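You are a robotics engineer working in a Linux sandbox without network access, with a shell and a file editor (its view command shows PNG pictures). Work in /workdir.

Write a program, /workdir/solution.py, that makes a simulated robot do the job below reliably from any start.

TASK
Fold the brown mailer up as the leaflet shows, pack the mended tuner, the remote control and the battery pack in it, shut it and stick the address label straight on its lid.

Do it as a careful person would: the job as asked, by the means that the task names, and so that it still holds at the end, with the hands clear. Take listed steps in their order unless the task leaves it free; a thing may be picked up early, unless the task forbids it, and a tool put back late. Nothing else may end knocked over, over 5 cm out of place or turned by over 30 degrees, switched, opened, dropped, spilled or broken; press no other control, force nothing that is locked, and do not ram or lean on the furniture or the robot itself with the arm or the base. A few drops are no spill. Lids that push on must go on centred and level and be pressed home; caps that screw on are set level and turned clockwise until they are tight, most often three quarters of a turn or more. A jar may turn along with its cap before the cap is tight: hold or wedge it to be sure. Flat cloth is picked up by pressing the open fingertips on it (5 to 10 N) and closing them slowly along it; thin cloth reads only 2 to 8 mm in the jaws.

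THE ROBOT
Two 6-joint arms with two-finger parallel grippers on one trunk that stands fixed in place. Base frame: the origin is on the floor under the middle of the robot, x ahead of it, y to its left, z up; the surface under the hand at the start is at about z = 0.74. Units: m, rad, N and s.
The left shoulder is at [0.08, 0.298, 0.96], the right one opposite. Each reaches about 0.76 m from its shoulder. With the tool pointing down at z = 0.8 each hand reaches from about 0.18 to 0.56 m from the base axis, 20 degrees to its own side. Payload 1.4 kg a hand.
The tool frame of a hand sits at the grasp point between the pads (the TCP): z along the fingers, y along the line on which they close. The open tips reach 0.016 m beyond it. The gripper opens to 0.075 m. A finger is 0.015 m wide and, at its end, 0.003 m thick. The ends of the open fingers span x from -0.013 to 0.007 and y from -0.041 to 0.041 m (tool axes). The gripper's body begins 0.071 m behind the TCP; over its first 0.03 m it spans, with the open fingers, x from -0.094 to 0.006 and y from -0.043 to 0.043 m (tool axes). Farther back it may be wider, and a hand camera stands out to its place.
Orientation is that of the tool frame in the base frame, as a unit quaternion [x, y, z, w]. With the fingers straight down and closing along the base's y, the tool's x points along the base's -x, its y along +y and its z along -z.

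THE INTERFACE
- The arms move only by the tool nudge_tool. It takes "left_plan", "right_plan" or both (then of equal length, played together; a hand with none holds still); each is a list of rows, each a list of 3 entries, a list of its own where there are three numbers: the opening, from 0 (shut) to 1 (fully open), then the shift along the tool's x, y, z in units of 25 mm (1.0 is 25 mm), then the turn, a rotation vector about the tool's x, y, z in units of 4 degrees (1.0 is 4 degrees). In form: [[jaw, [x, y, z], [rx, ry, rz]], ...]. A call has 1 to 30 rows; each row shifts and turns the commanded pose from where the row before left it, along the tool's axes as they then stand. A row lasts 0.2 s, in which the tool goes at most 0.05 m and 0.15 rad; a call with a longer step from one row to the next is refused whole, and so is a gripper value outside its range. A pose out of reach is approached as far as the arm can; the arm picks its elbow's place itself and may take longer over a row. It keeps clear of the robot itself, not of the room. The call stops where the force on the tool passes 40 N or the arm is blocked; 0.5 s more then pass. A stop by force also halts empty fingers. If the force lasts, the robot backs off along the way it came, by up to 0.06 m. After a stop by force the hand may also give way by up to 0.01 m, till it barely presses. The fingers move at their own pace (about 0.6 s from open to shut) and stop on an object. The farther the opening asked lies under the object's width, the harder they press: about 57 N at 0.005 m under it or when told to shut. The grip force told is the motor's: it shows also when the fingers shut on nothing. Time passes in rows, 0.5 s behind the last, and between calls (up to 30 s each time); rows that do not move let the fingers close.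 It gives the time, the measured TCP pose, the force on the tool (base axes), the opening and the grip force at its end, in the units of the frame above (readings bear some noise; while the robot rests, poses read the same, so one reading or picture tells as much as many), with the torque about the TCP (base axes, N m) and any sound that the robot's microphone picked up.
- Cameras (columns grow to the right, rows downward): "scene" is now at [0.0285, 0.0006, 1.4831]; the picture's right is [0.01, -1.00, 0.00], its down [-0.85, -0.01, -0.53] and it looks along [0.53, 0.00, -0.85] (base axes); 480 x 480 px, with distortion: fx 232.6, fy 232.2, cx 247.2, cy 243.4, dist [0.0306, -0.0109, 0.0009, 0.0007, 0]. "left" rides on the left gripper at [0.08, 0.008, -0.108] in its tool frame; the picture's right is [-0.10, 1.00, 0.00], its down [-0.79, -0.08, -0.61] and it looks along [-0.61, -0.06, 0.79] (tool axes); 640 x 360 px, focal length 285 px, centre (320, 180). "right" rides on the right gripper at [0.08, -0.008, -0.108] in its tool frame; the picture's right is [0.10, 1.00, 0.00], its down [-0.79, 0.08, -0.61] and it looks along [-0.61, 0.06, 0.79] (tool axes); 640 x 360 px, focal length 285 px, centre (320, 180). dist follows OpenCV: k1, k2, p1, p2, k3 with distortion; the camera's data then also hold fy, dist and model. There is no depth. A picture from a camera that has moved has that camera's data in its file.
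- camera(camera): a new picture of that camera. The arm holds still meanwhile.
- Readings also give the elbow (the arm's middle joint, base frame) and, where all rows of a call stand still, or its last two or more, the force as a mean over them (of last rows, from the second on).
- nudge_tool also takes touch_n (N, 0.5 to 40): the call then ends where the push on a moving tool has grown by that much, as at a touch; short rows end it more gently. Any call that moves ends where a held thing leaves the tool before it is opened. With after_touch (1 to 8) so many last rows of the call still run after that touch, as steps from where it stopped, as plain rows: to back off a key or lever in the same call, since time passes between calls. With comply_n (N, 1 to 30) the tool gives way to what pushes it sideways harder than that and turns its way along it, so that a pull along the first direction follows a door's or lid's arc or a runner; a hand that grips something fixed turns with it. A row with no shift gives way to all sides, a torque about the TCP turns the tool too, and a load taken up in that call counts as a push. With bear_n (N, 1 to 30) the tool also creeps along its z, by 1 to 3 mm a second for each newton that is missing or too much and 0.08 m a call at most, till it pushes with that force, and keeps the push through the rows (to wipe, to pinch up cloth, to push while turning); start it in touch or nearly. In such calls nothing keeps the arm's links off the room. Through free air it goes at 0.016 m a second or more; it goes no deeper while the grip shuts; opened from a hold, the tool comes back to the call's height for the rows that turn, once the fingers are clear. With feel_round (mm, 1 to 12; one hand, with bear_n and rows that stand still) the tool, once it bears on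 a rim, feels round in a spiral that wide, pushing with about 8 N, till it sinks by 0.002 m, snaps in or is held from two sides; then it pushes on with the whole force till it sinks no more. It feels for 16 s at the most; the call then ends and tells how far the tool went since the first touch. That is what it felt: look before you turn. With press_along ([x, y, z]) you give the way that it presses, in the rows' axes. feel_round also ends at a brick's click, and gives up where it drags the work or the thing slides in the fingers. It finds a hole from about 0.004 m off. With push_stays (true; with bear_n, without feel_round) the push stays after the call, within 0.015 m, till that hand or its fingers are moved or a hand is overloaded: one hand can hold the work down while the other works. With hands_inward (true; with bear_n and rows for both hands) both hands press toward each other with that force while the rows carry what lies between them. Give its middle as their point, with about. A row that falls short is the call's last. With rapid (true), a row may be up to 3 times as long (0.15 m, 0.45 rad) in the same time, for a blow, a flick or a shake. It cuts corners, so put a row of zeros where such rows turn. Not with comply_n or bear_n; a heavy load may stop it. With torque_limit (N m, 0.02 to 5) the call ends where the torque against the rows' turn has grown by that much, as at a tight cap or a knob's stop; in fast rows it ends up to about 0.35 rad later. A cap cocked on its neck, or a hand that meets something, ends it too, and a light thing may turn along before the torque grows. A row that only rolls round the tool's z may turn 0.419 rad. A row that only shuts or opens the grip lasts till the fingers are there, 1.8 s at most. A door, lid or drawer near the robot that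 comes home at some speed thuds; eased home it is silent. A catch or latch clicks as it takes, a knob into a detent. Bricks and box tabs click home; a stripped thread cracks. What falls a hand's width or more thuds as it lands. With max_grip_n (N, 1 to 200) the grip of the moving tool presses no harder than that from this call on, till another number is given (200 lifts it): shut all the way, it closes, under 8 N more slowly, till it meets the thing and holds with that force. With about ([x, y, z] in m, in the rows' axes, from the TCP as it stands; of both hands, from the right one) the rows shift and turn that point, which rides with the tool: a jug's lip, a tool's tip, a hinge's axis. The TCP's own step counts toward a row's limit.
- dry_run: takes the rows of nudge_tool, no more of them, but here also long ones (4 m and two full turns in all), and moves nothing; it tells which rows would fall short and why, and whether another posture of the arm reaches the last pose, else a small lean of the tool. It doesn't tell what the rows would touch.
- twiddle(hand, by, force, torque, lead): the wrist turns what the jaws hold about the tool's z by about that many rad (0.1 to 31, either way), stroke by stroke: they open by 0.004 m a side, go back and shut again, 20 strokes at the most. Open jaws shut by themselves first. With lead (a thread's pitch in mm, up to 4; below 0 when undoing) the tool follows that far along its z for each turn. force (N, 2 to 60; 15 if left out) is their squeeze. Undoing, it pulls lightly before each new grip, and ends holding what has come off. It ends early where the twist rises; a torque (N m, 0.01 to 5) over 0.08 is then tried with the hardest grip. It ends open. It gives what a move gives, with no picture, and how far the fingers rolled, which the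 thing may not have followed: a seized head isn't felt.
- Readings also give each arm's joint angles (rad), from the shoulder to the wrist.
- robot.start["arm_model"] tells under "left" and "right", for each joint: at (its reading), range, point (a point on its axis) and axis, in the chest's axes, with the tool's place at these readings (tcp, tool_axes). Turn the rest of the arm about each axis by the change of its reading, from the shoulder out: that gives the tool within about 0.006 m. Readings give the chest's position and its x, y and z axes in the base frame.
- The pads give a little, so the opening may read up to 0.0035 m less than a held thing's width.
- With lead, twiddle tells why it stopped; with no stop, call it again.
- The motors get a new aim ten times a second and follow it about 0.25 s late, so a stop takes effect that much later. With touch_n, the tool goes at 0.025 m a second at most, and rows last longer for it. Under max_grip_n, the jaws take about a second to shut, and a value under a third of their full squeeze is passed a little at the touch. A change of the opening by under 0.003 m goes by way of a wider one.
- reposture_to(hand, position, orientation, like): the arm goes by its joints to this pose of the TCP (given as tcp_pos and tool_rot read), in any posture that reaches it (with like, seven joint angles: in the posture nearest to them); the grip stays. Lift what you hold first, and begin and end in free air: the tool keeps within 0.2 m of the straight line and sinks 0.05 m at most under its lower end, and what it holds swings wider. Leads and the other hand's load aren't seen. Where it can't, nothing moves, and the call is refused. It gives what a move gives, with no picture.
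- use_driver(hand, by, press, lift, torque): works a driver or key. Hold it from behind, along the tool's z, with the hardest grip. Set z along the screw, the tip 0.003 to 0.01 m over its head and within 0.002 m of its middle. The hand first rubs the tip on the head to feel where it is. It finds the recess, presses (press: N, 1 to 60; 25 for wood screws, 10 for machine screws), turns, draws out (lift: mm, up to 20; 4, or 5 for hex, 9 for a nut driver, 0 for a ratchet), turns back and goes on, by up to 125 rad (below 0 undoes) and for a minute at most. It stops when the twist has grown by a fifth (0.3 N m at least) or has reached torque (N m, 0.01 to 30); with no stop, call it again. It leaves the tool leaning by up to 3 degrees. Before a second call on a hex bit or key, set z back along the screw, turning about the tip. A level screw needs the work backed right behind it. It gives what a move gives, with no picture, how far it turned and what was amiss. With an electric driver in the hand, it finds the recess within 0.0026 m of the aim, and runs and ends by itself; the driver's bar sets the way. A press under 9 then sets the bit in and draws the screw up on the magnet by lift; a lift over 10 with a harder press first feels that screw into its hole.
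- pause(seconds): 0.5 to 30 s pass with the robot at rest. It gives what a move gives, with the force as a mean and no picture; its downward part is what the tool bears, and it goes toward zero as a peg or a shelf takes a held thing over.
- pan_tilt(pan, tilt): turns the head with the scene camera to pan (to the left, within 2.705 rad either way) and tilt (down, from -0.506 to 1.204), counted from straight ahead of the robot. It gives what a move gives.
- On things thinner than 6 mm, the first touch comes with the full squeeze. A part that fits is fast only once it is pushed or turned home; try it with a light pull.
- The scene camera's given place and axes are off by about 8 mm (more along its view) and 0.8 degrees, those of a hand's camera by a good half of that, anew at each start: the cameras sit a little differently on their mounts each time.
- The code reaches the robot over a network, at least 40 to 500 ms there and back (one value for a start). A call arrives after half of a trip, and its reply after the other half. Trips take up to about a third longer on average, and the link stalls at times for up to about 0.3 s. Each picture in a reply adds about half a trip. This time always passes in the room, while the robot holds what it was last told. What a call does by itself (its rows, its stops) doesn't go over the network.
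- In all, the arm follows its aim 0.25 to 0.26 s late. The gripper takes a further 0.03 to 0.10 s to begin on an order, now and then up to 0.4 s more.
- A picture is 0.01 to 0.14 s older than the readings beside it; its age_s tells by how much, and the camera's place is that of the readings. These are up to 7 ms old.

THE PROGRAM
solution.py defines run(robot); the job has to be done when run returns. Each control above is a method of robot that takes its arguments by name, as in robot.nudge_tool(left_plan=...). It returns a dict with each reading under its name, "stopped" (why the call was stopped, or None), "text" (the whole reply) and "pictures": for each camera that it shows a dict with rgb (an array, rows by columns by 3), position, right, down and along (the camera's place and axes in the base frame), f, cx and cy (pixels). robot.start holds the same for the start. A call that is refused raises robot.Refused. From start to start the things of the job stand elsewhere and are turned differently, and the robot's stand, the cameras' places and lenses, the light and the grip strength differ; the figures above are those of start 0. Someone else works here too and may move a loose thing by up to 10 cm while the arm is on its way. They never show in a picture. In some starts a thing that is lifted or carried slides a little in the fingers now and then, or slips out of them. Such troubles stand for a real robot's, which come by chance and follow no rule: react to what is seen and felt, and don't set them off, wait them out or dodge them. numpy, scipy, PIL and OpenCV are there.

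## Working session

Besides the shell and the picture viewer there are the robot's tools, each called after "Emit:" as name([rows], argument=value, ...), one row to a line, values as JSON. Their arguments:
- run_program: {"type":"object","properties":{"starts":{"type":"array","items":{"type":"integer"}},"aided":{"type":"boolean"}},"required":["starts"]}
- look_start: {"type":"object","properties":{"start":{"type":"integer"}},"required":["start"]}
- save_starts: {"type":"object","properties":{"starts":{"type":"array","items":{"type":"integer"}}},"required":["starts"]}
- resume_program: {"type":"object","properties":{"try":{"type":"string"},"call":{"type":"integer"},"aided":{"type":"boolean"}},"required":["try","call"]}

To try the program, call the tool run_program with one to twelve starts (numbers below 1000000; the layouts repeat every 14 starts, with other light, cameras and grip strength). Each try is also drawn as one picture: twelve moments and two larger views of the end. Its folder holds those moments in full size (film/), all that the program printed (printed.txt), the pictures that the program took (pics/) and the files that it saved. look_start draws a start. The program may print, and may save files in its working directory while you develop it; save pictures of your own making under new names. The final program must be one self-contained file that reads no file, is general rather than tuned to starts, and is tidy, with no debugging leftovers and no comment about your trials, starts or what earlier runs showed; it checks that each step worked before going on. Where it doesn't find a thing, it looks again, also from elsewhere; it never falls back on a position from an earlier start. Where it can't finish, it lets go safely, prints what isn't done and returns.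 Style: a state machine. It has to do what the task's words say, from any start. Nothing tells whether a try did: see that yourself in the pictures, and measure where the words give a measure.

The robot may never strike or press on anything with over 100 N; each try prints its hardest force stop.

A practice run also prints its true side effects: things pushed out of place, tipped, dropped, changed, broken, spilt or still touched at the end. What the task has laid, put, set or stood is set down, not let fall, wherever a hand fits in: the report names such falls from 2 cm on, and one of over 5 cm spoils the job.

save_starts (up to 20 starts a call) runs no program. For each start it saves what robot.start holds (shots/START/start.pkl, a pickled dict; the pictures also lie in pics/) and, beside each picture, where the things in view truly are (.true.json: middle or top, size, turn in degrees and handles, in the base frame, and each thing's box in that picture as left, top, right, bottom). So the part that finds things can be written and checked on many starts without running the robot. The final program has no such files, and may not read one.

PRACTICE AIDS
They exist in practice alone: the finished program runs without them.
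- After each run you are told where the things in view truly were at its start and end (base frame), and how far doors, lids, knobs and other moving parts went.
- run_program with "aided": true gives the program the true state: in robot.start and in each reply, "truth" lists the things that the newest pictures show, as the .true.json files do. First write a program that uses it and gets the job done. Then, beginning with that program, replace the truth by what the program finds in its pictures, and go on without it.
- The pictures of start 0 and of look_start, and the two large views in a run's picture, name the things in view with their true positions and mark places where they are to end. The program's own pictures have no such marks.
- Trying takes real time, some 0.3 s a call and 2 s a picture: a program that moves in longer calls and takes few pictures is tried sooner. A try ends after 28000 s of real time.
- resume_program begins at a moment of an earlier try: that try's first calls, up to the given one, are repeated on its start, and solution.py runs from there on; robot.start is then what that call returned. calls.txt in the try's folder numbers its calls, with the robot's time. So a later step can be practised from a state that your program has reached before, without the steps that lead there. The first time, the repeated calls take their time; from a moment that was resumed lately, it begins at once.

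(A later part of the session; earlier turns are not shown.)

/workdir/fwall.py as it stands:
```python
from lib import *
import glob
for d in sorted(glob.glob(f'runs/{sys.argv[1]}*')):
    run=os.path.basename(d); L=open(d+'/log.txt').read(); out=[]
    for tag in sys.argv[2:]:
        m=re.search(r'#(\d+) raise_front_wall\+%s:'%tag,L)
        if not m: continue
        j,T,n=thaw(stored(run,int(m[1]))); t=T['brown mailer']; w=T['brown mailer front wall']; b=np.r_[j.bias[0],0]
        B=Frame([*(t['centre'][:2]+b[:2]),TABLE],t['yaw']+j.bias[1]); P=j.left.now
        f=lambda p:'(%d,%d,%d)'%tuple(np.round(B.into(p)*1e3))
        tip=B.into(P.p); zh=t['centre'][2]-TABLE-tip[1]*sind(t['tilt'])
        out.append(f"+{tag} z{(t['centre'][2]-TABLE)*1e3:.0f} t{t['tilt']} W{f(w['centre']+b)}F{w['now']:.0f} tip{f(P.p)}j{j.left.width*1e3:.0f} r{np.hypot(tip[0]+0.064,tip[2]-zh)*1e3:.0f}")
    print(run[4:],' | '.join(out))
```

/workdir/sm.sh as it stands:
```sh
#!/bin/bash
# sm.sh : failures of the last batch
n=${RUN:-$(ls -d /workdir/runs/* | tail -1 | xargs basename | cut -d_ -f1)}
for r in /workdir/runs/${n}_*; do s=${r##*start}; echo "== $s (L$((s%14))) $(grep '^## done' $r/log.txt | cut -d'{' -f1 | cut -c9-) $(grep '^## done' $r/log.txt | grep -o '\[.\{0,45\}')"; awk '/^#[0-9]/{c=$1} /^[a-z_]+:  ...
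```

Emit:
run_program(starts=[112,116,118,119,120,121,83,80], aided=true)

```text
start 112: the program ran to its end; ended at 443 s after 253 calls; force stops 2, the hardest at 40 N; side effects: parcel right back ear is still touched; parcel right front ear is still touched; picture: runs/110_start112/film.png
truly, at the start (base frame, m): brown mailer middle [0.385, 0.107, 0.741], turned -63.0 degrees; mended tuner middle [0.776, 0.331, 0.749], turned -32.0 degrees; brown mailer inside top [0.389, 0.109, 0.743], turned -63.0 degrees; remote control middle [0.377, 0.381, 0.748], turned -113.0 degrees; battery pack middle [0.595, 0.393, 0.748], turned 91.0 degrees; address label middle [0.394, -0.341, 0.815], turned -92.0 degrees; brown mailer left inner wall middle [0.286, 0.303, 0.741], turned to 0.0 degrees (shut 90.0, open 0.0); brown mailer left wall top middle [0.304, 0.268, 0.741], turned to 0.0 degrees (shut 90.0, open 0.0); brown mailer left outer wall middle [0.322, 0.232, 0.741], turned to 0.0 degrees (shut 90.0, open 0.0); brown mailer front wall middle [0.296, 0.062, 0.741], turned to 0.0 degrees (shut 90.0, open 0.0); brown mailer right front ear middle [0.355, -0.052, 0.741], turned to -0.0 degrees (shut 90.0, open 0.0); brown mailer left front ear middle [0.239, 0.177, 0.741], turned to -0.0 degrees (shut 90.0, open 0.0); brown mailer left back ear middle [0.416, 0.267, 0.741], turned to 0.0 degrees (shut 90.0, open 0.0); brown mailer right outer wall middle [0.449, -0.018, 0.741], turned to -0.0 degrees (shut 90.0, open 0.0); brown mailer right wall top middle [0.467, -0.053, 0.741], turned to 0.0 degrees (shut 90.0, open 0.0); brown mailer right inner wall middle [0.484, -0.088, 0.741], turned to 0.0 degrees (shut 90.0, open 0.0)
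truly, at the end (base frame, m): brown mailer middle [0.449, 0.008, 0.741], turned -91.0 degrees; mended tuner middle [0.776, 0.331, 0.749], turned -32.0 degrees; brown mailer inside top [0.453, 0.008, 0.743], turned -91.0 degrees; remote control middle [0.377, 0.381, 0.748], turned -113.0 degrees; battery pack middle [0.499, 0.409, 0.748], turned 104.0 degrees; address label middle [0.394, -0.341, 0.815], turned -92.0 degrees; brown mailer right back ear middle [0.5, -0.097, 0.786], turned to 82.7 degrees (shut 90.0, open 0.0); brown mailer right front ear middle [0.413, -0.093, 0.776], turned to 87.9 degrees (shut 90.0, open 0.0); brown mailer right outer wall middle [0.446, -0.132, 0.742], turned to 0.3 degrees (shut 90.0, open 0.0); brown mailer right wall top middle [0.446, -0.172, 0.742], turned to -0.2 degrees (shut 90.0, open 0.0); brown mailer front wall middle [0.386, 0.009, 0.778], turned to 92.1 degrees (shut 90.0, open 0.0); brown mailer left front ear middle [0.389, 0.138, 0.777], turned to 1.1 degrees (shut 90.0, open 0.0); brown mailer right inner wall middle [0.445, -0.211, 0.742], turned to -0.3 degrees (shut 90.0, open 0.0); brown mailer back wall middle [0.528, 0.006, 0.775], turned to 64.6 degrees (shut 90.0, open 0.0); brown mailer right lid wing middle [0.569, -0.114, 0.864], turned to 1.3 degrees (shut 90.0, open 0.0); brown mailer left outer wall middle [0.451, 0.148, 0.742], turned to 0.3 degrees (shut 90.0, open 0.0)
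truly, parts that move: brown mailer left inner wall turns from 90 (shut) to 0 (open) degrees: 0 at the start, 0 to 0.8 on the way, 0.8 at the end; brown mailer left wall top turns from 90 (shut) to 0 (open) degrees: 0 at the start, 0 to 1.2 on the way, 1 at the end; brown mailer left outer wall turns from 90 (shut) to 0 (open) degrees: 0 at the start, 0 to 2.3 on the way, 0.3 at the end; brown mailer front wall turns from 90 (shut) to 0 (open) degrees: 0 at the start, -2.9 to 92.1 on the way, 92.1 at the end; brown mailer right front ear turns from 90 (shut) to 0 (open) degrees: -0 at the start, -0 to 172 on the way, 87.9 at the end; brown mailer left front ear turns from 90 (shut) to 0 (open) degrees: -0 at the start, -0 to 3.7 on the way, 1.1 at the end; brown mailer left back ear turns from 90 (shut) to 0 (open) degrees: 0 at the start, -5.8 to 0.1 on the way, -1.1 at the end; brown mailer right outer wall turns from 90 (shut) to 0 (open) degrees: -0 at the start, -0.3 to 2.1 on the way, 0.3 at the end

start 116: the program ran to its end; ended at 355 s after 226 calls; force stops 0; side effects: parcel right back ear is still touched; parcel right front ear is still touched; picture: runs/110_start116/film.png
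truly, at the start (base frame, m): brown mailer middle [0.383, -0.06, 0.741], turned -77.0 degrees; mended tuner middle [0.509, 0.192, 0.749], turned -37.0 degrees; brown mailer inside top [0.387, -0.059, 0.743], turned -77.0 degrees; remote control middle [0.311, 0.248, 0.748], turned -95.0 degrees; battery pack middle [0.654, 0.279, 0.748], turned 46.0 degrees; address label middle [0.33, -0.402, 0.815], turned -108.0 degrees; brown mailer front wall middle [0.286, -0.083, 0.741], turned to 0.0 degrees (shut 90.0, open 0.0); brown mailer right front ear middle [0.316, -0.208, 0.741], turned to -0.0 degrees (shut 90.0, open 0.0); brown mailer right outer wall middle [0.415, -0.197, 0.741], turned to -0.0 degrees (shut 90.0, open 0.0); brown mailer right wall top middle [0.424, -0.235, 0.741], turned to 0.0 degrees (shut 90.0, open 0.0); folded grey t-shirt middle [0.409, 0.511, 0.769], turned -89.0 degrees; brown mailer left front ear middle [0.257, 0.043, 0.741], turned to -0.0 degrees (shut 90.0, open 0.0); brown mailer right inner wall middle [0.433, -0.274, 0.741], turned to 0.0 degrees (shut 90.0, open 0.0); brown mailer back wall middle [0.481, -0.037, 0.741], turned to 0.0 degrees (shut 90.0, open 0.0); brown mailer right back ear middle [0.509, -0.163, 0.741], turned to 0.0 degrees (shut 90.0, open 0.0); folded grey t-shirt middle [0.426, 0.516, 0.749], turned -91.0 degrees
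truly, at the end (base frame, m): brown mailer middle [0.421, 0.017, 0.742], turned -89.0 degrees; mended tuner middle [0.349, 0.307, 0.749], turned 1.0 degrees; brown mailer inside top [0.425, 0.017, 0.743], turned -89.0 degrees; remote control middle [0.493, 0.307, 0.748], turned -90.0 degrees; brown mailer right back ear middle [0.479, -0.088, 0.786], turned to 78.3 degrees (shut 90.0, open 0.0); brown mailer right outer wall middle [0.424, -0.123, 0.742], turned to 0.2 degrees (shut 90.0, open 0.0); brown mailer right front ear middle [0.389, -0.086, 0.776], turned to 86.1 degrees (shut 90.0, open 0.0); brown mailer right wall top middle [0.424, -0.163, 0.742], turned to 0.3 degrees (shut 90.0, open 0.0); brown mailer front wall middle [0.358, 0.015, 0.778], turned to 92.0 degrees (shut 90.0, open 0.0); brown mailer left front ear middle [0.357, 0.144, 0.777], turned to 1.1 degrees (shut 90.0, open 0.0); brown mailer right inner wall middle [0.425, -0.202, 0.742], turned to 0.1 degrees (shut 90.0, open 0.0); brown mailer back wall middle [0.502, 0.018, 0.774], turned to 61.7 degrees (shut 90.0, open 0.0); brown mailer right lid wing middle [0.559, -0.1, 0.856], turned to 1.0 degrees (shut 90.0, open 0.0); brown mailer left outer wall middle [0.419, 0.157, 0.742], turned to 0.0 degrees (shut 90.0, open 0.0); brown mailer left wall top middle [0.418, 0.196, 0.742], turned to 0.9 degrees (shut 90.0, open 0.0); brown mailer lid middle [0.557, 0.019, 0.856], turned to -8.5 degrees (shut 90.0, open 0.0)
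truly, parts that move: brown mailer front wall turns from 90 (shut) to 0 (open) degrees: 0 at the start, 0 to 92 on the way, 92 at the end; brown mailer right front ear turns from 90 (shut) to 0 (open) degrees: -0 at the start, -0 to 172 on the way, 86.1 at the end; brown mailer right outer wall turns from 90 (shut) to 0 (open) degrees: -0 at the start, -0.1 to 2.1 on the way, 0.2 at the end; brown mailer right wall top turns from 90 (shut) to 0 (open) degrees: 0 at the start, 0 to 0.3 on the way, 0.3 at the end; brown mailer left front ear turns from 90 (shut) to 0 (open) degrees: -0 at the start, -0 to 1.3 on the way, 1.1 at the end; brown mailer right inner wall turns from 90 (shut) to 0 (open) degrees: 0 at the start, 0 to 0.1 on the way, 0.1 at the end; brown mailer back wall turns from 90 (shut) to 0 (open) degrees: 0 at the start, 0 to 89.9 on the way, 61.7 at the end; brown mailer right back ear turns from 90 (shut) to 0 (open) degrees: 0 at the start, -4.6 to 117.9 on the way, 78.3 at the end

start 118: the program ran to its end; ended at 415 s after 215 calls; force stops 1, the hardest at 40 N; side effects: parcel right back ear is still touched; parcel right front ear is still touched; picture: runs/110_start118/film.png
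truly, at the start (base frame, m): brown mailer middle [0.298, 0.048, 0.741], turned -74.0 degrees; mended tuner middle [0.492, 0.353, 0.749], turned -19.0 degrees; brown mailer inside top [0.302, 0.049, 0.743], turned -74.0 degrees; remote control middle [0.335, 0.376, 0.748], turned -68.0 degrees; battery pack middle [0.642, 0.268, 0.748], turned 142.0 degrees; address label middle [0.338, -0.325, 0.815], turned -104.0 degrees; brown mailer right front ear middle [0.238, -0.104, 0.741], turned to -0.0 degrees (shut 90.0, open 0.0); brown mailer right outer wall middle [0.337, -0.087, 0.741], turned to -0.0 degrees (shut 90.0, open 0.0); brown mailer front wall middle [0.201, 0.02, 0.741], turned to 0.0 degrees (shut 90.0, open 0.0); brown mailer right wall top middle [0.348, -0.125, 0.741], turned to 0.0 degrees (shut 90.0, open 0.0); brown mailer right inner wall middle [0.358, -0.163, 0.741], turned to 0.0 degrees (shut 90.0, open 0.0); brown mailer left back ear middle [0.357, 0.199, 0.741], turned to 0.0 degrees (shut 90.0, open 0.0); brown mailer left wall top middle [0.248, 0.22, 0.741], turned to 0.0 degrees (shut 90.0, open 0.0); brown mailer left inner wall middle [0.237, 0.258, 0.741], turned to 0.0 degrees (shut 90.0, open 0.0); brown mailer left outer wall middle [0.259, 0.182, 0.741], turned to 0.0 degrees (shut 90.0, open 0.0); brown mailer right back ear middle [0.429, -0.049, 0.741], turned to 0.0 degrees (shut 90.0, open 0.0)
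truly, at the end (base frame, m): brown mailer middle [0.451, 0.116, 0.742], turned -83.0 degrees; mended tuner middle [0.453, 0.428, 0.749], turned 7.0 degrees; brown mailer inside top [0.455, 0.116, 0.743], turned -83.0 degrees; remote control middle [0.6, 0.435, 0.748], turned -77.0 degrees; brown mailer right back ear middle [0.516, 0.019, 0.785], turned to 82.4 degrees (shut 90.0, open 0.0); brown mailer right front ear middle [0.43, 0.011, 0.776], turned to 88.1 degrees (shut 90.0, open 0.0); brown mailer right outer wall middle [0.468, -0.023, 0.742], turned to 0.1 degrees (shut 90.0, open 0.0); brown mailer right wall top middle [0.473, -0.063, 0.742], turned to 0.0 degrees (shut 90.0, open 0.0); brown mailer front wall middle [0.389, 0.108, 0.778], turned to 91.8 degrees (shut 90.0, open 0.0); brown mailer left front ear middle [0.373, 0.236, 0.777], turned to 0.8 degrees (shut 90.0, open 0.0); brown mailer back wall middle [0.53, 0.125, 0.775], turned to 65.2 degrees (shut 90.0, open 0.0); brown mailer right inner wall middle [0.478, -0.102, 0.742], turned to 0.0 degrees (shut 90.0, open 0.0); brown mailer right lid wing middle [0.585, 0.012, 0.865], turned to 0.3 degrees (shut 90.0, open 0.0); brown mailer left outer wall middle [0.434, 0.255, 0.742], turned to 0.2 degrees (shut 90.0, open 0.0); brown mailer lid middle [0.57, 0.131, 0.865], turned to 0.5 degrees (shut 90.0, open 0.0); brown mailer left wall top middle [0.429, 0.294, 0.742], turned to 1.0 degrees (shut 90.0, open 0.0)
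truly, parts that move: brown mailer right front ear turns from 90 (shut) to 0 (open) degrees: -0 at the start, -0 to 172 on the way, 88.1 at the end; brown mailer right outer wall turns from 90 (shut) to 0 (open) degrees: -0 at the start, -0.2 to 4 on the way, 0.1 at the end; brown mailer front wall turns from 90 (shut) to 0 (open) degrees: 0 at the start, -2.5 to 91.8 on the way, 91.8 at the end; brown mailer right wall top turns from 90 (shut) to 0 (open) degrees: 0 at the start, 0 to 0.1 on the way, 0 at the end; brown mailer right inner wall turns from 90 (shut) to 0 (open) degrees: 0 at the start, 0 to 0.1 on the way, 0 at the end; brown mailer left back ear turns from 90 (shut) to 0 (open) degrees: 0 at the start, -5.8 to 0.1 on the way, -1.3 at the end; brown mailer left wall top turns from 90 (shut) to 0 (open) degrees: 0 at the start, 0 to 1.1 on the way, 1 at the end; brown mailer left inner wall turns from 90 (shut) to 0 (open) degrees: 0 at the start, -0.1 to 0 on the way, -0.1 at the end

start 119: the program ran to its end; ended at 388 s after 219 calls; force stops 0; side effects: parcel right back ear is still touched; parcel right front ear is still touched; picture: runs/110_start119/film.png
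truly, at the start (base frame, m): brown mailer middle [0.339, -0.079, 0.741], turned -87.0 degrees; mended tuner middle [0.462, 0.175, 0.749], turned 24.0 degrees; brown mailer inside top [0.343, -0.079, 0.743], turned -87.0 degrees; remote control middle [0.224, 0.223, 0.748], turned -91.0 degrees; battery pack middle [0.563, 0.225, 0.748], turned -43.0 degrees; address label middle [0.284, -0.462, 0.815], turned -100.0 degrees; brown mailer left inner wall middle [0.329, 0.14, 0.741], turned to 0.0 degrees (shut 90.0, open 0.0); brown mailer left wall top middle [0.33, 0.101, 0.741], turned to 0.0 degrees (shut 90.0, open 0.0); brown mailer right outer wall middle [0.345, -0.219, 0.741], turned to -0.0 degrees (shut 90.0, open 0.0); brown mailer left outer wall middle [0.332, 0.061, 0.741], turned to 0.0 degrees (shut 90.0, open 0.0); brown mailer right front ear middle [0.245, -0.212, 0.741], turned to -0.0 degrees (shut 90.0, open 0.0); brown mailer front wall middle [0.238, -0.084, 0.741], turned to 0.0 degrees (shut 90.0, open 0.0); brown mailer right wall top middle [0.347, -0.259, 0.741], turned to 0.0 degrees (shut 90.0, open 0.0); brown mailer left front ear middle [0.234, 0.045, 0.741], turned to -0.0 degrees (shut 90.0, open 0.0); brown mailer left back ear middle [0.432, 0.054, 0.741], turned to 0.0 degrees (shut 90.0, open 0.0); brown mailer right back ear middle [0.443, -0.203, 0.741], turned to 0.0 degrees (shut 90.0, open 0.0)
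truly, at the end (base frame, m): brown mailer middle [0.415, 0.001, 0.741], turned -93.0 degrees; brown mailer inside top [0.419, 0.001, 0.743], turned -93.0 degrees; remote control middle [0.444, 0.294, 0.748], turned -88.0 degrees; address label middle [0.284, -0.462, 0.815], turned -100.0 degrees; brown mailer right back ear middle [0.463, -0.105, 0.786], turned to 83.1 degrees (shut 90.0, open 0.0); brown mailer right front ear middle [0.377, -0.097, 0.776], turned to 91.1 degrees (shut 90.0, open 0.0); brown mailer right outer wall middle [0.408, -0.139, 0.742], turned to 0.1 degrees (shut 90.0, open 0.0); brown mailer front wall middle [0.353, 0.004, 0.778], turned to 92.1 degrees (shut 90.0, open 0.0); brown mailer right wall top middle [0.406, -0.179, 0.742], turned to 0.2 degrees (shut 90.0, open 0.0); brown mailer left front ear middle [0.36, 0.133, 0.777], turned to 1.0 degrees (shut 90.0, open 0.0); brown mailer back wall middle [0.495, -0.003, 0.775], turned to 65.1 degrees (shut 90.0, open 0.0); brown mailer right inner wall middle [0.404, -0.218, 0.742], turned to 0.1 degrees (shut 90.0, open 0.0); brown mailer right lid wing middle [0.53, -0.125, 0.865], turned to 0.3 degrees (shut 90.0, open 0.0); brown mailer left outer wall middle [0.423, 0.141, 0.742], turned to 0.0 degrees (shut 90.0, open 0.0); brown mailer lid middle [0.536, -0.005, 0.864], turned to 0.3 degrees (shut 90.0, open 0.0); brown mailer left wall top middle [0.425, 0.18, 0.742], turned to 0.9 degrees (shut 90.0, open 0.0)
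truly, parts that move: brown mailer left inner wall turns from 90 (shut) to 0 (open) degrees: 0 at the start, 0 to 0 on the way, -0 at the end; brown mailer left wall top turns from 90 (shut) to 0 (open) degrees: 0 at the start, 0 to 1.1 on the way, 0.9 at the end; brown mailer right outer wall turns from 90 (shut) to 0 (open) degrees: -0 at the start, -0.1 to 2 on the way, 0.1 at the end; brown mailer left outer wall turns from 90 (shut) to 0 (open) degrees: 0 at the start, 0 to 2.1 on the way, 0 at the end; brown mailer right front ear turns from 90 (shut) to 0 (open) degrees: -0 at the start, -0 to 172 on the way, 91.1 at the end; brown mailer front wall turns from 90 (shut) to 0 (open) degrees: 0 at the start, 0 to 92.1 on the way, 92.1 at the end; brown mailer right wall top turns from 90 (shut) to 0 (open) degrees: 0 at the start, 0 to 0.3 on the way, 0.2 at the end; brown mailer left front ear turns from 90 (shut) to 0 (open) degrees: -0 at the start, -0 to 1.2 on the way, 1 at the end

start 120: the program ran to its end; ended at 521 s after 281 calls; force stops 0; side effects: parcel right back ear is still touched; parcel right front ear is still touched; picture: runs/110_start120/film.png
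truly, at the start (base frame, m): brown mailer middle [0.266, -0.03, 0.741], turned -121.0 degrees; mended tuner middle [0.439, 0.241, 0.749], turned -176.0 degrees; brown mailer inside top [0.269, -0.032, 0.743], turned -121.0 degrees; remote control middle [0.244, 0.238, 0.748], turned -72.0 degrees; battery pack middle [0.496, 0.154, 0.748], turned 26.0 degrees; address label middle [0.265, -0.473, 0.815], turned -90.0 degrees; brown mailer left inner wall middle [0.378, 0.158, 0.741], turned to 0.0 degrees (shut 90.0, open 0.0); brown mailer right back ear middle [0.285, -0.192, 0.741], turned to 0.0 degrees (shut 90.0, open 0.0); brown mailer left wall top middle [0.358, 0.124, 0.741], turned to 0.0 degrees (shut 90.0, open 0.0); brown mailer back wall middle [0.352, -0.082, 0.741], turned to -0.0 degrees (shut 90.0, open 0.0); brown mailer left outer wall middle [0.337, 0.09, 0.741], turned to -0.0 degrees (shut 90.0, open 0.0); brown mailer right outer wall middle [0.194, -0.15, 0.741], turned to -0.0 degrees (shut 90.0, open 0.0); brown mailer right lid wing middle [0.376, -0.235, 0.741], turned to 0.0 degrees (shut 90.0, open 0.0); brown mailer left front ear middle [0.247, 0.131, 0.741], turned to -0.0 degrees (shut 90.0, open 0.0); brown mailer lid middle [0.437, -0.132, 0.741], turned to -0.0 degrees (shut 90.0, open 0.0); brown mailer right wall top middle [0.174, -0.185, 0.741], turned to 0.0 degrees (shut 90.0, open 0.0)
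truly, at the end (base frame, m): brown mailer middle [0.432, -0.008, 0.741], turned -90.0 degrees; brown mailer inside top [0.436, -0.008, 0.743], turned -90.0 degrees; remote control middle [0.41, 0.291, 0.748], turned -92.0 degrees; address label middle [0.265, -0.473, 0.815], turned -90.0 degrees; brown mailer right back ear middle [0.488, -0.111, 0.786], turned to 84.0 degrees (shut 90.0, open 0.0); brown mailer right front ear middle [0.399, -0.107, 0.776], turned to 92.1 degrees (shut 90.0, open 0.0); brown mailer right outer wall middle [0.433, -0.148, 0.742], turned to 0.2 degrees (shut 90.0, open 0.0); brown mailer right wall top middle [0.434, -0.188, 0.742], turned to 0.3 degrees (shut 90.0, open 0.0); brown mailer front wall middle [0.369, -0.008, 0.778], turned to 91.2 degrees (shut 90.0, open 0.0); brown mailer left front ear middle [0.369, 0.12, 0.777], turned to 1.1 degrees (shut 90.0, open 0.0); brown mailer back wall middle [0.514, -0.007, 0.774], turned to 62.3 degrees (shut 90.0, open 0.0); brown mailer right inner wall middle [0.434, -0.227, 0.742], turned to 0.0 degrees (shut 90.0, open 0.0); brown mailer right lid wing middle [0.569, -0.127, 0.856], turned to 0.6 degrees (shut 90.0, open 0.0); brown mailer left outer wall middle [0.431, 0.132, 0.742], turned to 0.4 degrees (shut 90.0, open 0.0); brown mailer left wall top middle [0.431, 0.172, 0.742], turned to 0.9 degrees (shut 90.0, open 0.0); brown mailer lid middle [0.568, -0.007, 0.856], turned to -9.6 degrees (shut 90.0, open 0.0)
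truly, parts that move: brown mailer left inner wall turns from 90 (shut) to 0 (open) degrees: 0 at the start, 0 to 1.1 on the way, 1.1 at the end; brown mailer right back ear turns from 90 (shut) to 0 (open) degrees: 0 at the start, -5.3 to 122 on the way, 84 at the end; brown mailer left wall top turns from 90 (shut) to 0 (open) degrees: 0 at the start, 0 to 1.1 on the way, 0.9 at the end; brown mailer back wall turns from 90 (shut) to 0 (open) degrees: -0 at the start, -0 to 90.8 on the way, 62.3 at the end; brown mailer left outer wall turns from 90 (shut) to 0 (open) degrees: -0 at the start, -0.1 to 2.2 on the way, 0.4 at the end; brown mailer right outer wall turns from 90 (shut) to 0 (open) degrees: -0 at the start, -0.1 to 2.1 on the way, 0.2 at the end; brown mailer right lid wing turns from 90 (shut) to 0 (open) degrees: 0 at the start, -9.2 to 2.6 on the way, 0.6 at the end; brown mailer left front ear turns from 90 (shut) to 0 (open) degrees: -0 at the start, -0 to 1.3 on the way, 1.1 at the end

start 121: the program ran to its end; ended at 364 s after 204 calls; force stops 0; side effects: parcel right back ear is still touched; parcel right front ear is still touched; picture: runs/110_start121/film.png
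truly, at the start (base frame, m): brown mailer middle [0.355, 0.123, 0.741], turned -97.0 degrees; mended tuner middle [0.639, 0.32, 0.749], turned -2.0 degrees; brown mailer inside top [0.359, 0.123, 0.743], turned -97.0 degrees; remote control middle [0.324, 0.42, 0.748], turned -74.0 degrees; battery pack middle [0.601, 0.416, 0.748], turned -97.0 degrees; address label middle [0.317, -0.223, 0.815], turned -112.0 degrees; brown mailer left front ear middle [0.273, 0.264, 0.741], turned to -0.0 degrees (shut 90.0, open 0.0); brown mailer right front ear middle [0.24, 0.008, 0.741], turned to -0.0 degrees (shut 90.0, open 0.0); brown mailer left wall top middle [0.378, 0.302, 0.741], turned to 0.0 degrees (shut 90.0, open 0.0); brown mailer left outer wall middle [0.373, 0.262, 0.741], turned to -0.0 degrees (shut 90.0, open 0.0); brown mailer right outer wall middle [0.337, -0.016, 0.741], turned to 0.0 degrees (shut 90.0, open 0.0); brown mailer right wall top middle [0.332, -0.055, 0.741], turned to 0.0 degrees (shut 90.0, open 0.0); brown mailer left inner wall middle [0.383, 0.341, 0.741], turned to 0.0 degrees (shut 90.0, open 0.0); brown mailer right inner wall middle [0.327, -0.094, 0.741], turned to 0.0 degrees (shut 90.0, open 0.0); brown mailer front wall middle [0.255, 0.136, 0.741], turned to 0.0 degrees (shut 90.0, open 0.0); brown mailer right back ear middle [0.437, -0.017, 0.741], turned to 0.0 degrees (shut 90.0, open 0.0)
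truly, at the end (base frame, m): brown mailer middle [0.442, 0.125, 0.741], turned -85.0 degrees; mended tuner middle [0.5, 0.436, 0.749], turned 17.0 degrees; brown mailer inside top [0.446, 0.126, 0.743], turned -85.0 degrees; remote control middle [0.324, 0.42, 0.748], turned -74.0 degrees; address label middle [0.317, -0.223, 0.815], turned -112.0 degrees; brown mailer right back ear middle [0.502, 0.027, 0.785], turned to 84.1 degrees (shut 90.0, open 0.0); brown mailer right front ear middle [0.417, 0.024, 0.776], turned to 91.3 degrees (shut 90.0, open 0.0); brown mailer right outer wall middle [0.454, -0.014, 0.742], turned to 0.1 degrees (shut 90.0, open 0.0); brown mailer right wall top middle [0.458, -0.054, 0.742], turned to 0.0 degrees (shut 90.0, open 0.0); brown mailer front wall middle [0.38, 0.12, 0.778], turned to 92.1 degrees (shut 90.0, open 0.0); brown mailer left front ear middle [0.37, 0.249, 0.777], turned to 1.0 degrees (shut 90.0, open 0.0); brown mailer back wall middle [0.521, 0.132, 0.775], turned to 66.6 degrees (shut 90.0, open 0.0); brown mailer right inner wall middle [0.461, -0.093, 0.742], turned to -0.0 degrees (shut 90.0, open 0.0); brown mailer right lid wing middle [0.569, 0.016, 0.866], turned to -0.7 degrees (shut 90.0, open 0.0); brown mailer left outer wall middle [0.431, 0.265, 0.742], turned to 0.2 degrees (shut 90.0, open 0.0); brown mailer lid middle [0.559, 0.135, 0.866], turned to 0.8 degrees (shut 90.0, open 0.0)
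truly, parts that move: brown mailer left front ear turns from 90 (shut) to 0 (open) degrees: -0 at the start, -0 to 2.4 on the way, 1 at the end; brown mailer right front ear turns from 90 (shut) to 0 (open) degrees: -0 at the start, -0 to 172 on the way, 91.3 at the end; brown mailer left wall top turns from 90 (shut) to 0 (open) degrees: 0 at the start, 0 to 1.1 on the way, 1 at the end; brown mailer left outer wall turns from 90 (shut) to 0 (open) degrees: -0 at the start, -0.1 to 2.1 on the way, 0.2 at the end; brown mailer right outer wall turns from 90 (shut) to 0 (open) degrees: 0 at the start, -0.2 to 3.7 on the way, 0.1 at the end; brown mailer right wall top turns from 90 (shut) to 0 (open) degrees: 0 at the start, 0 to 0.1 on the way, 0 at the end; brown mailer left inner wall turns from 90 (shut) to 0 (open) degrees: 0 at the start, 0 to 0 on the way, -0 at the end; brown mailer right inner wall turns from 90 (shut) to 0 (open) degrees: 0 at the start, 0 to 0 on the way, -0 at the end

start 83: the program ran to its end; ended at 415 s after 216 calls; force stops 0; side effects: parcel right back ear is still touched; parcel right front ear is still touched; picture: runs/110_start83/film.png
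truly, at the start (base frame, m): brown mailer middle [0.338, 0.011, 0.741], turned -94.0 degrees; mended tuner middle [0.51, 0.327, 0.749], turned 35.0 degrees; brown mailer inside top [0.342, 0.011, 0.743], turned -94.0 degrees; remote control middle [0.3, 0.352, 0.748], turned -86.0 degrees; battery pack middle [0.236, 0.275, 0.748], turned -97.0 degrees; address label middle [0.253, -0.364, 0.815], turned -113.0 degrees; brown mailer front wall middle [0.238, 0.018, 0.741], turned to 0.0 degrees (shut 90.0, open 0.0); brown mailer right front ear middle [0.23, -0.11, 0.741], turned to 0.0 degrees (shut 90.0, open 0.0); brown mailer right outer wall middle [0.328, -0.129, 0.741], turned to 0.0 degrees (shut 90.0, open 0.0); brown mailer right wall top middle [0.325, -0.168, 0.742], turned to 0.0 degrees (shut 90.0, open 0.0); brown mailer left inner wall middle [0.354, 0.229, 0.742], turned to 0.0 degrees (shut 90.0, open 0.0); brown mailer left wall top middle [0.351, 0.19, 0.742], turned to 0.0 degrees (shut 90.0, open 0.0); brown mailer right inner wall middle [0.322, -0.208, 0.742], turned to 0.0 degrees (shut 90.0, open 0.0); brown mailer left outer wall middle [0.348, 0.151, 0.741], turned to 0.0 degrees (shut 90.0, open 0.0); brown mailer back wall middle [0.439, 0.004, 0.741], turned to -0.0 degrees (shut 90.0, open 0.0); brown mailer right back ear middle [0.428, -0.125, 0.741], turned to 0.0 degrees (shut 90.0, open 0.0)
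truly, at the end (base frame, m): brown mailer middle [0.428, 0.066, 0.742], turned -88.0 degrees; mended tuner middle [0.499, 0.371, 0.749], turned 7.0 degrees; brown mailer inside top [0.432, 0.066, 0.743], turned -88.0 degrees; remote control middle [0.3, 0.352, 0.748], turned -86.0 degrees; battery pack middle [0.236, 0.275, 0.748], turned -97.0 degrees; brown mailer right back ear middle [0.484, -0.035, 0.786], turned to 85.2 degrees (shut 90.0, open 0.0); brown mailer right outer wall middle [0.433, -0.074, 0.742], turned to 0.0 degrees (shut 90.0, open 0.0); brown mailer right front ear middle [0.398, -0.033, 0.776], turned to 94.8 degrees (shut 90.0, open 0.0); brown mailer front wall middle [0.366, 0.064, 0.778], turned to 92.1 degrees (shut 90.0, open 0.0); brown mailer right wall top middle [0.434, -0.114, 0.742], turned to 0.1 degrees (shut 90.0, open 0.0); brown mailer left front ear middle [0.362, 0.192, 0.777], turned to 1.0 degrees (shut 90.0, open 0.0); brown mailer back wall middle [0.508, 0.068, 0.775], turned to 65.3 degrees (shut 90.0, open 0.0); brown mailer right inner wall middle [0.436, -0.153, 0.742], turned to 0.0 degrees (shut 90.0, open 0.0); brown mailer right lid wing middle [0.559, -0.05, 0.862], turned to 1.2 degrees (shut 90.0, open 0.0); brown mailer left outer wall middle [0.424, 0.206, 0.742], turned to 0.3 degrees (shut 90.0, open 0.0); brown mailer lid middle [0.555, 0.07, 0.861], turned to -6.7 degrees (shut 90.0, open 0.0)
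truly, parts that move: brown mailer front wall turns from 90 (shut) to 0 (open) degrees: 0 at the start, -0.8 to 92.2 on the way, 92.1 at the end; brown mailer right front ear turns from 90 (shut) to 0 (open) degrees: 0 at the start, 0 to 172 on the way, 94.8 at the end; brown mailer right outer wall turns from 90 (shut) to 0 (open) degrees: 0 at the start, -0.1 to 3.2 on the way, 0 at the end; brown mailer right wall top turns from 90 (shut) to 0 (open) degrees: 0 at the start, 0 to 0.1 on the way, 0.1 at the end; brown mailer left inner wall turns from 90 (shut) to 0 (open) degrees: 0 at the start, 0 to 0 on the way, 0 at the end; brown mailer left wall top turns from 90 (shut) to 0 (open) degrees: 0 at the start, 0 to 1 on the way, 1 at the end; brown mailer right inner wall turns from 90 (shut) to 0 (open) degrees: 0 at the start, 0 to 0.1 on the way, 0 at the end; brown mailer left outer wall turns from 90 (shut) to 0 (open) degrees: 0 at the start, 0 to 2.2 on the way, 0.3 at the end

start 80: the program ran to its end; ended at 359 s after 233 calls; force stops 0; side effects: parcel right back ear is still touched; parcel right front ear is still touched; picture: runs/110_start80/film.png
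truly, at the start (base frame, m): brown mailer middle [0.368, 0.023, 0.741], turned -72.0 degrees; mended tuner middle [0.511, 0.296, 0.749], turned -34.0 degrees; brown mailer inside top [0.372, 0.024, 0.743], turned -72.0 degrees; remote control middle [0.314, 0.327, 0.748], turned 59.0 degrees; battery pack middle [0.631, 0.276, 0.748], turned -116.0 degrees; address label middle [0.297, -0.359, 0.815], turned -102.0 degrees; brown mailer right front ear middle [0.314, -0.13, 0.741], turned to -0.0 degrees (shut 90.0, open 0.0); brown mailer right outer wall middle [0.412, -0.11, 0.741], turned to -0.0 degrees (shut 90.0, open 0.0); brown mailer front wall middle [0.273, -0.008, 0.741], turned to 0.0 degrees (shut 90.0, open 0.0); brown mailer right wall top middle [0.424, -0.148, 0.741], turned to 0.0 degrees (shut 90.0, open 0.0); brown mailer right inner wall middle [0.436, -0.186, 0.741], turned to 0.0 degrees (shut 90.0, open 0.0); brown mailer right back ear middle [0.503, -0.069, 0.741], turned to 0.0 degrees (shut 90.0, open 0.0); brown mailer left wall top middle [0.313, 0.194, 0.741], turned to 0.0 degrees (shut 90.0, open 0.0); brown mailer left inner wall middle [0.301, 0.231, 0.741], turned to 0.0 degrees (shut 90.0, open 0.0); brown mailer left outer wall middle [0.325, 0.156, 0.741], turned to 0.0 degrees (shut 90.0, open 0.0); brown mailer left front ear middle [0.234, 0.115, 0.741], turned to -0.0 degrees (shut 90.0, open 0.0)
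truly, at the end (base frame, m): brown mailer middle [0.428, 0.071, 0.742], turned -89.0 degrees; mended tuner middle [0.484, 0.371, 0.749], turned 8.0 degrees; brown mailer inside top [0.432, 0.071, 0.743], turned -89.0 degrees; battery pack middle [0.39, 0.368, 0.748], turned -79.0 degrees; brown mailer right back ear middle [0.484, -0.031, 0.786], turned to 84.5 degrees (shut 90.0, open 0.0); brown mailer right front ear middle [0.396, -0.03, 0.776], turned to 90.0 degrees (shut 90.0, open 0.0); brown mailer right outer wall middle [0.431, -0.069, 0.742], turned to 0.2 degrees (shut 90.0, open 0.0); brown mailer front wall middle [0.365, 0.07, 0.778], turned to 91.8 degrees (shut 90.0, open 0.0); brown mailer right wall top middle [0.432, -0.109, 0.742], turned to 0.1 degrees (shut 90.0, open 0.0); brown mailer left front ear middle [0.363, 0.198, 0.777], turned to 1.1 degrees (shut 90.0, open 0.0); brown mailer back wall middle [0.509, 0.073, 0.774], turned to 63.2 degrees (shut 90.0, open 0.0); brown mailer right inner wall middle [0.433, -0.148, 0.742], turned to 0.0 degrees (shut 90.0, open 0.0); brown mailer right lid wing middle [0.56, -0.046, 0.86], turned to 1.1 degrees (shut 90.0, open 0.0); brown mailer left outer wall middle [0.425, 0.211, 0.742], turned to 0.1 degrees (shut 90.0, open 0.0); brown mailer lid middle [0.558, 0.074, 0.86], turned to -5.2 degrees (shut 90.0, open 0.0); brown mailer left wall top middle [0.425, 0.251, 0.742], turned to 1.0 degrees (shut 90.0, open 0.0)
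truly, parts that move: brown mailer right front ear turns from 90 (shut) to 0 (open) degrees: -0 at the start, -0 to 172 on the way, 90 at the end; brown mailer right outer wall turns from 90 (shut) to 0 (open) degrees: -0 at the start, -0.1 to 2.5 on the way, 0.2 at the end; brown mailer front wall turns from 90 (shut) to 0 (open) degrees: 0 at the start, -1.5 to 91.8 on the way, 91.8 at the end; brown mailer right wall top turns from 90 (shut) to 0 (open) degrees: 0 at the start, 0 to 0.1 on the way, 0.1 at the end; brown mailer right inner wall turns from 90 (shut) to 0 (open) degrees: 0 at the start, 0 to 0 on the way, 0 at the end; brown mailer right back ear turns from 90 (shut) to 0 (open) degrees: 0 at the start, -5.1 to 119.2 on the way, 84.5 at the end; brown mailer left wall top turns from 90 (shut) to 0 (open) degrees: 0 at the start, 0 to 1 on the way, 1 at the end; brown mailer left inner wall turns from 90 (shut) to 0 (open) degrees: 0 at the start, 0 to 0 on the way, -0 at the end
```

```bash
cd /workdir; bash sm.sh; python3 fwall.py 110 26 28 33
```

```text
== 112 (L0)  
   #161 raise_front_wall: the arms were stopped in row 6 (left hand): the force on the tool passed its limit at 40 N (the readings
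== 116 (L4)  
== 118 (L6)  
== 119 (L7)  
== 120 (L8)  
   #93 square_blank: the mailer does not look as it should
== 121 (L9)  
== 80 (L10)  
== 83 (L13)  
start112 +26 z65 t19 W(-100,-3,53)F0 tip(-103,16,35)j73 r46 | +28 z12 t9 W(-89,1,47)F34 tip(-76,30,41)j2 r36 | +33 z8 t5 W(-63,1,50)F86 tip(-63,29,34)j2 r29
start116 +26 z61 t19 W(-100,1,60)F9 tip(-95,12,41)j44 r35 | +28 z15 t12 W(-90,1,53)F31 tip(-83,16,46)j2 r39 | +33 z6 t3 W(-64,1,46)F88 tip(-65,16,36)j2 r30
start118 +26 z52 t17 W(-100,-1,47)F-2 tip(-105,-2,39)j44 r43 | +28 z12 t9 W(-90,0,46)F31 tip(-96,4,50)j3 r50 | +33 z1 t0 W(-66,0,38)F86 tip(-69,5,42)j3 r41
start119 +26 z61 t19 W(-101,0,61)F6 tip(-91,12,41)j47 r32 | +28 z15 t12 W(-90,-2,52)F31 tip(-79,16,46)j2 r37 | +33 z5 t3 W(-64,-1,44)F88 tip(-62,17,33)j2 r29
start120 +26 z62 t19 W(-100,0,61)F7 tip(-92,16,38)j46 r34 | +28 z14 t11 W(-90,0,51)F32 tip(-83,22,46)j2 r40 | +33 z3 t1 W(-64,0,41)F89 tip(-63,22,34)j2 r31
start121 +26 z59 t19 W(-100,-1,58)F6 tip(-97,12,41)j42 r36 | +28 z13 t9 W(-89,-1,48)F33 tip(-88,15,49)j2 r45 | +33 z2 t0 W(-65,-1,38)F89 tip(-64,16,39)j2 r37
start80 +26 z61 t20 W(-100,2,62)F8 tip(-93,15,43)j45 r32 | +28 z15 t12 W(-89,1,53)F31 tip(-79,17,46)j2 r38 | +33 z8 t5 W(-63,1,50)F85 tip(-64,16,36)j2 r29
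start83 +26 z60 t19 W(-100,1,63)F10 tip(-89,14,39)j45 r30 | +28 z17 t14 W(-89,0,58)F29 tip(-76,17,46)j2 r35 | +33 z8 t6 W(-63,0,51)F86 tip(-61,17,35)j2 r29
```

```bash
cd /workdir && ls src && wc -l src/*.py && grep -n "passed its limit" -B3 -A3 runs/110_*/log.txt | cut -c1-260 | head -80
```

```text
a_motion.py
b_cam.py
c_blank.py
d_mailer.py
d_track.py
d_wares.py
dev.py
e_bench.py
exp60.py
exp61.py
exp62.py
exp63.py
exp64.py
exp65.py
exp66.py
exp67.py
exp70.py
exp71.py
exp72.py
exp73.py
g_walls.py
h_sides.py
i_goods.py
j_lid.py
k_label.py
kin.py
z_machine.py
   371 src/a_motion.py
    43 src/b_cam.py
   271 src/c_blank.py
    50 src/d_mailer.py
   196 src/d_track.py
    57 src/d_wares.py
   153 src/dev.py
   181 src/e_bench.py
     2 src/exp60.py
     3 src/exp61.py
     8 src/exp62.py
     9 src/exp63.py
     9 src/exp64.py
     4 src/exp65.py
    17 src/exp66.py
     3 src/exp67.py
     6 src/exp70.py
     9 src/exp71.py
    19 src/exp72.py
     5 src/exp73.py
   200 src/g_walls.py
   236 src/h_sides.py
   308 src/i_goods.py
   150 src/j_lid.py
   122 src/k_label.py
    45 src/kin.py
   101 src/z_machine.py
  2578 total
runs/110_start112/log.txt-113-   LOOK#153 raise_front_wall+20 q0.40 0.6s mv(9,2,-4) err(3,-3,-1.1) F=1/0 B=81/81
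runs/110_start112/log.txt-114-#154 raise_front_wall+24: (452,22)y-14 t18 B=76 lfe=1 rfe=1 ro=0 rw=0 | re(2,1,5)F(-1,0,1)w2.1
runs/110_start112/log.txt-115-#155 raise_front_wall+25: (454,21)y-14 t20 B=72 lfe=4 lo=2 | le(-3,1,-2)F(1,0,2)
runs/110_start112/log.txt:116:   !! stopped in row 7 (left hand): the force on the tool passed its limit at 40 N (the readings are from after the stop); the commanded pose is now the measured one
runs/110_start112/log.txt:117:   !! stopped in row 6 (left hand): the force on the tool passed its limit at 40 N (the readings are from after the stop); the commanded pose is now the measured one
runs/110_start112/log.txt-118-#161 raise_front_wall+26: (455,21)y-13 t19 B=74 Lid=-5 lfe=1 | le(0,0,0)F(-1,-1,0)
runs/110_start112/log.txt:119:raise_front_wall: the arms were stopped in row 6 (left hand): the force on the tool passed its limit at 40 N (the readings are from after the stop); the commanded pose is now the measured one
runs/110_start112/log.txt-120-## FAILED raise_front_wall
runs/110_start112/log.txt-121-## release call 165 t 277 18:10:16
runs/110_start112/log.txt-122-#168 release+9: (455,21)y-13 t19  | le(0,1,0)F(0,0,1)
--
runs/110_start118/log.txt-72-## bend_wing call 96 t 189 18:07:28
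runs/110_start118/log.txt-73-#97 bend_wing+4: (340,105)y1  | le(-1,0,-2)F(-6,0,0) re(0,2,1)F(1,2,1)
runs/110_start118/log.txt-74-   LOOK#101 bend_wing+5 q0.38 0.5s mv(0,3,-0) err(2,4,-0.8) lw=2/0
runs/110_start118/log.txt:75:   !! stopped in row 4 (right hand): the force on the tool passed its limit at 40 N (the readings are from after the stop); the commanded pose is now the measured one
runs/110_start118/log.txt-76-#105 hold_down+1: (341,106)y1  | re(-3,-5,-8)F(-7,-6,2)
runs/110_start118/log.txt-77-#106 hold_down+2: (342,107)y1  | re(1,-2,5)F(-5,-5,4)
runs/110_start118/log.txt-78-#107 hold_down+3: (342,107)y1  | re(-2,-4,2)F(-3,-3,18)
```

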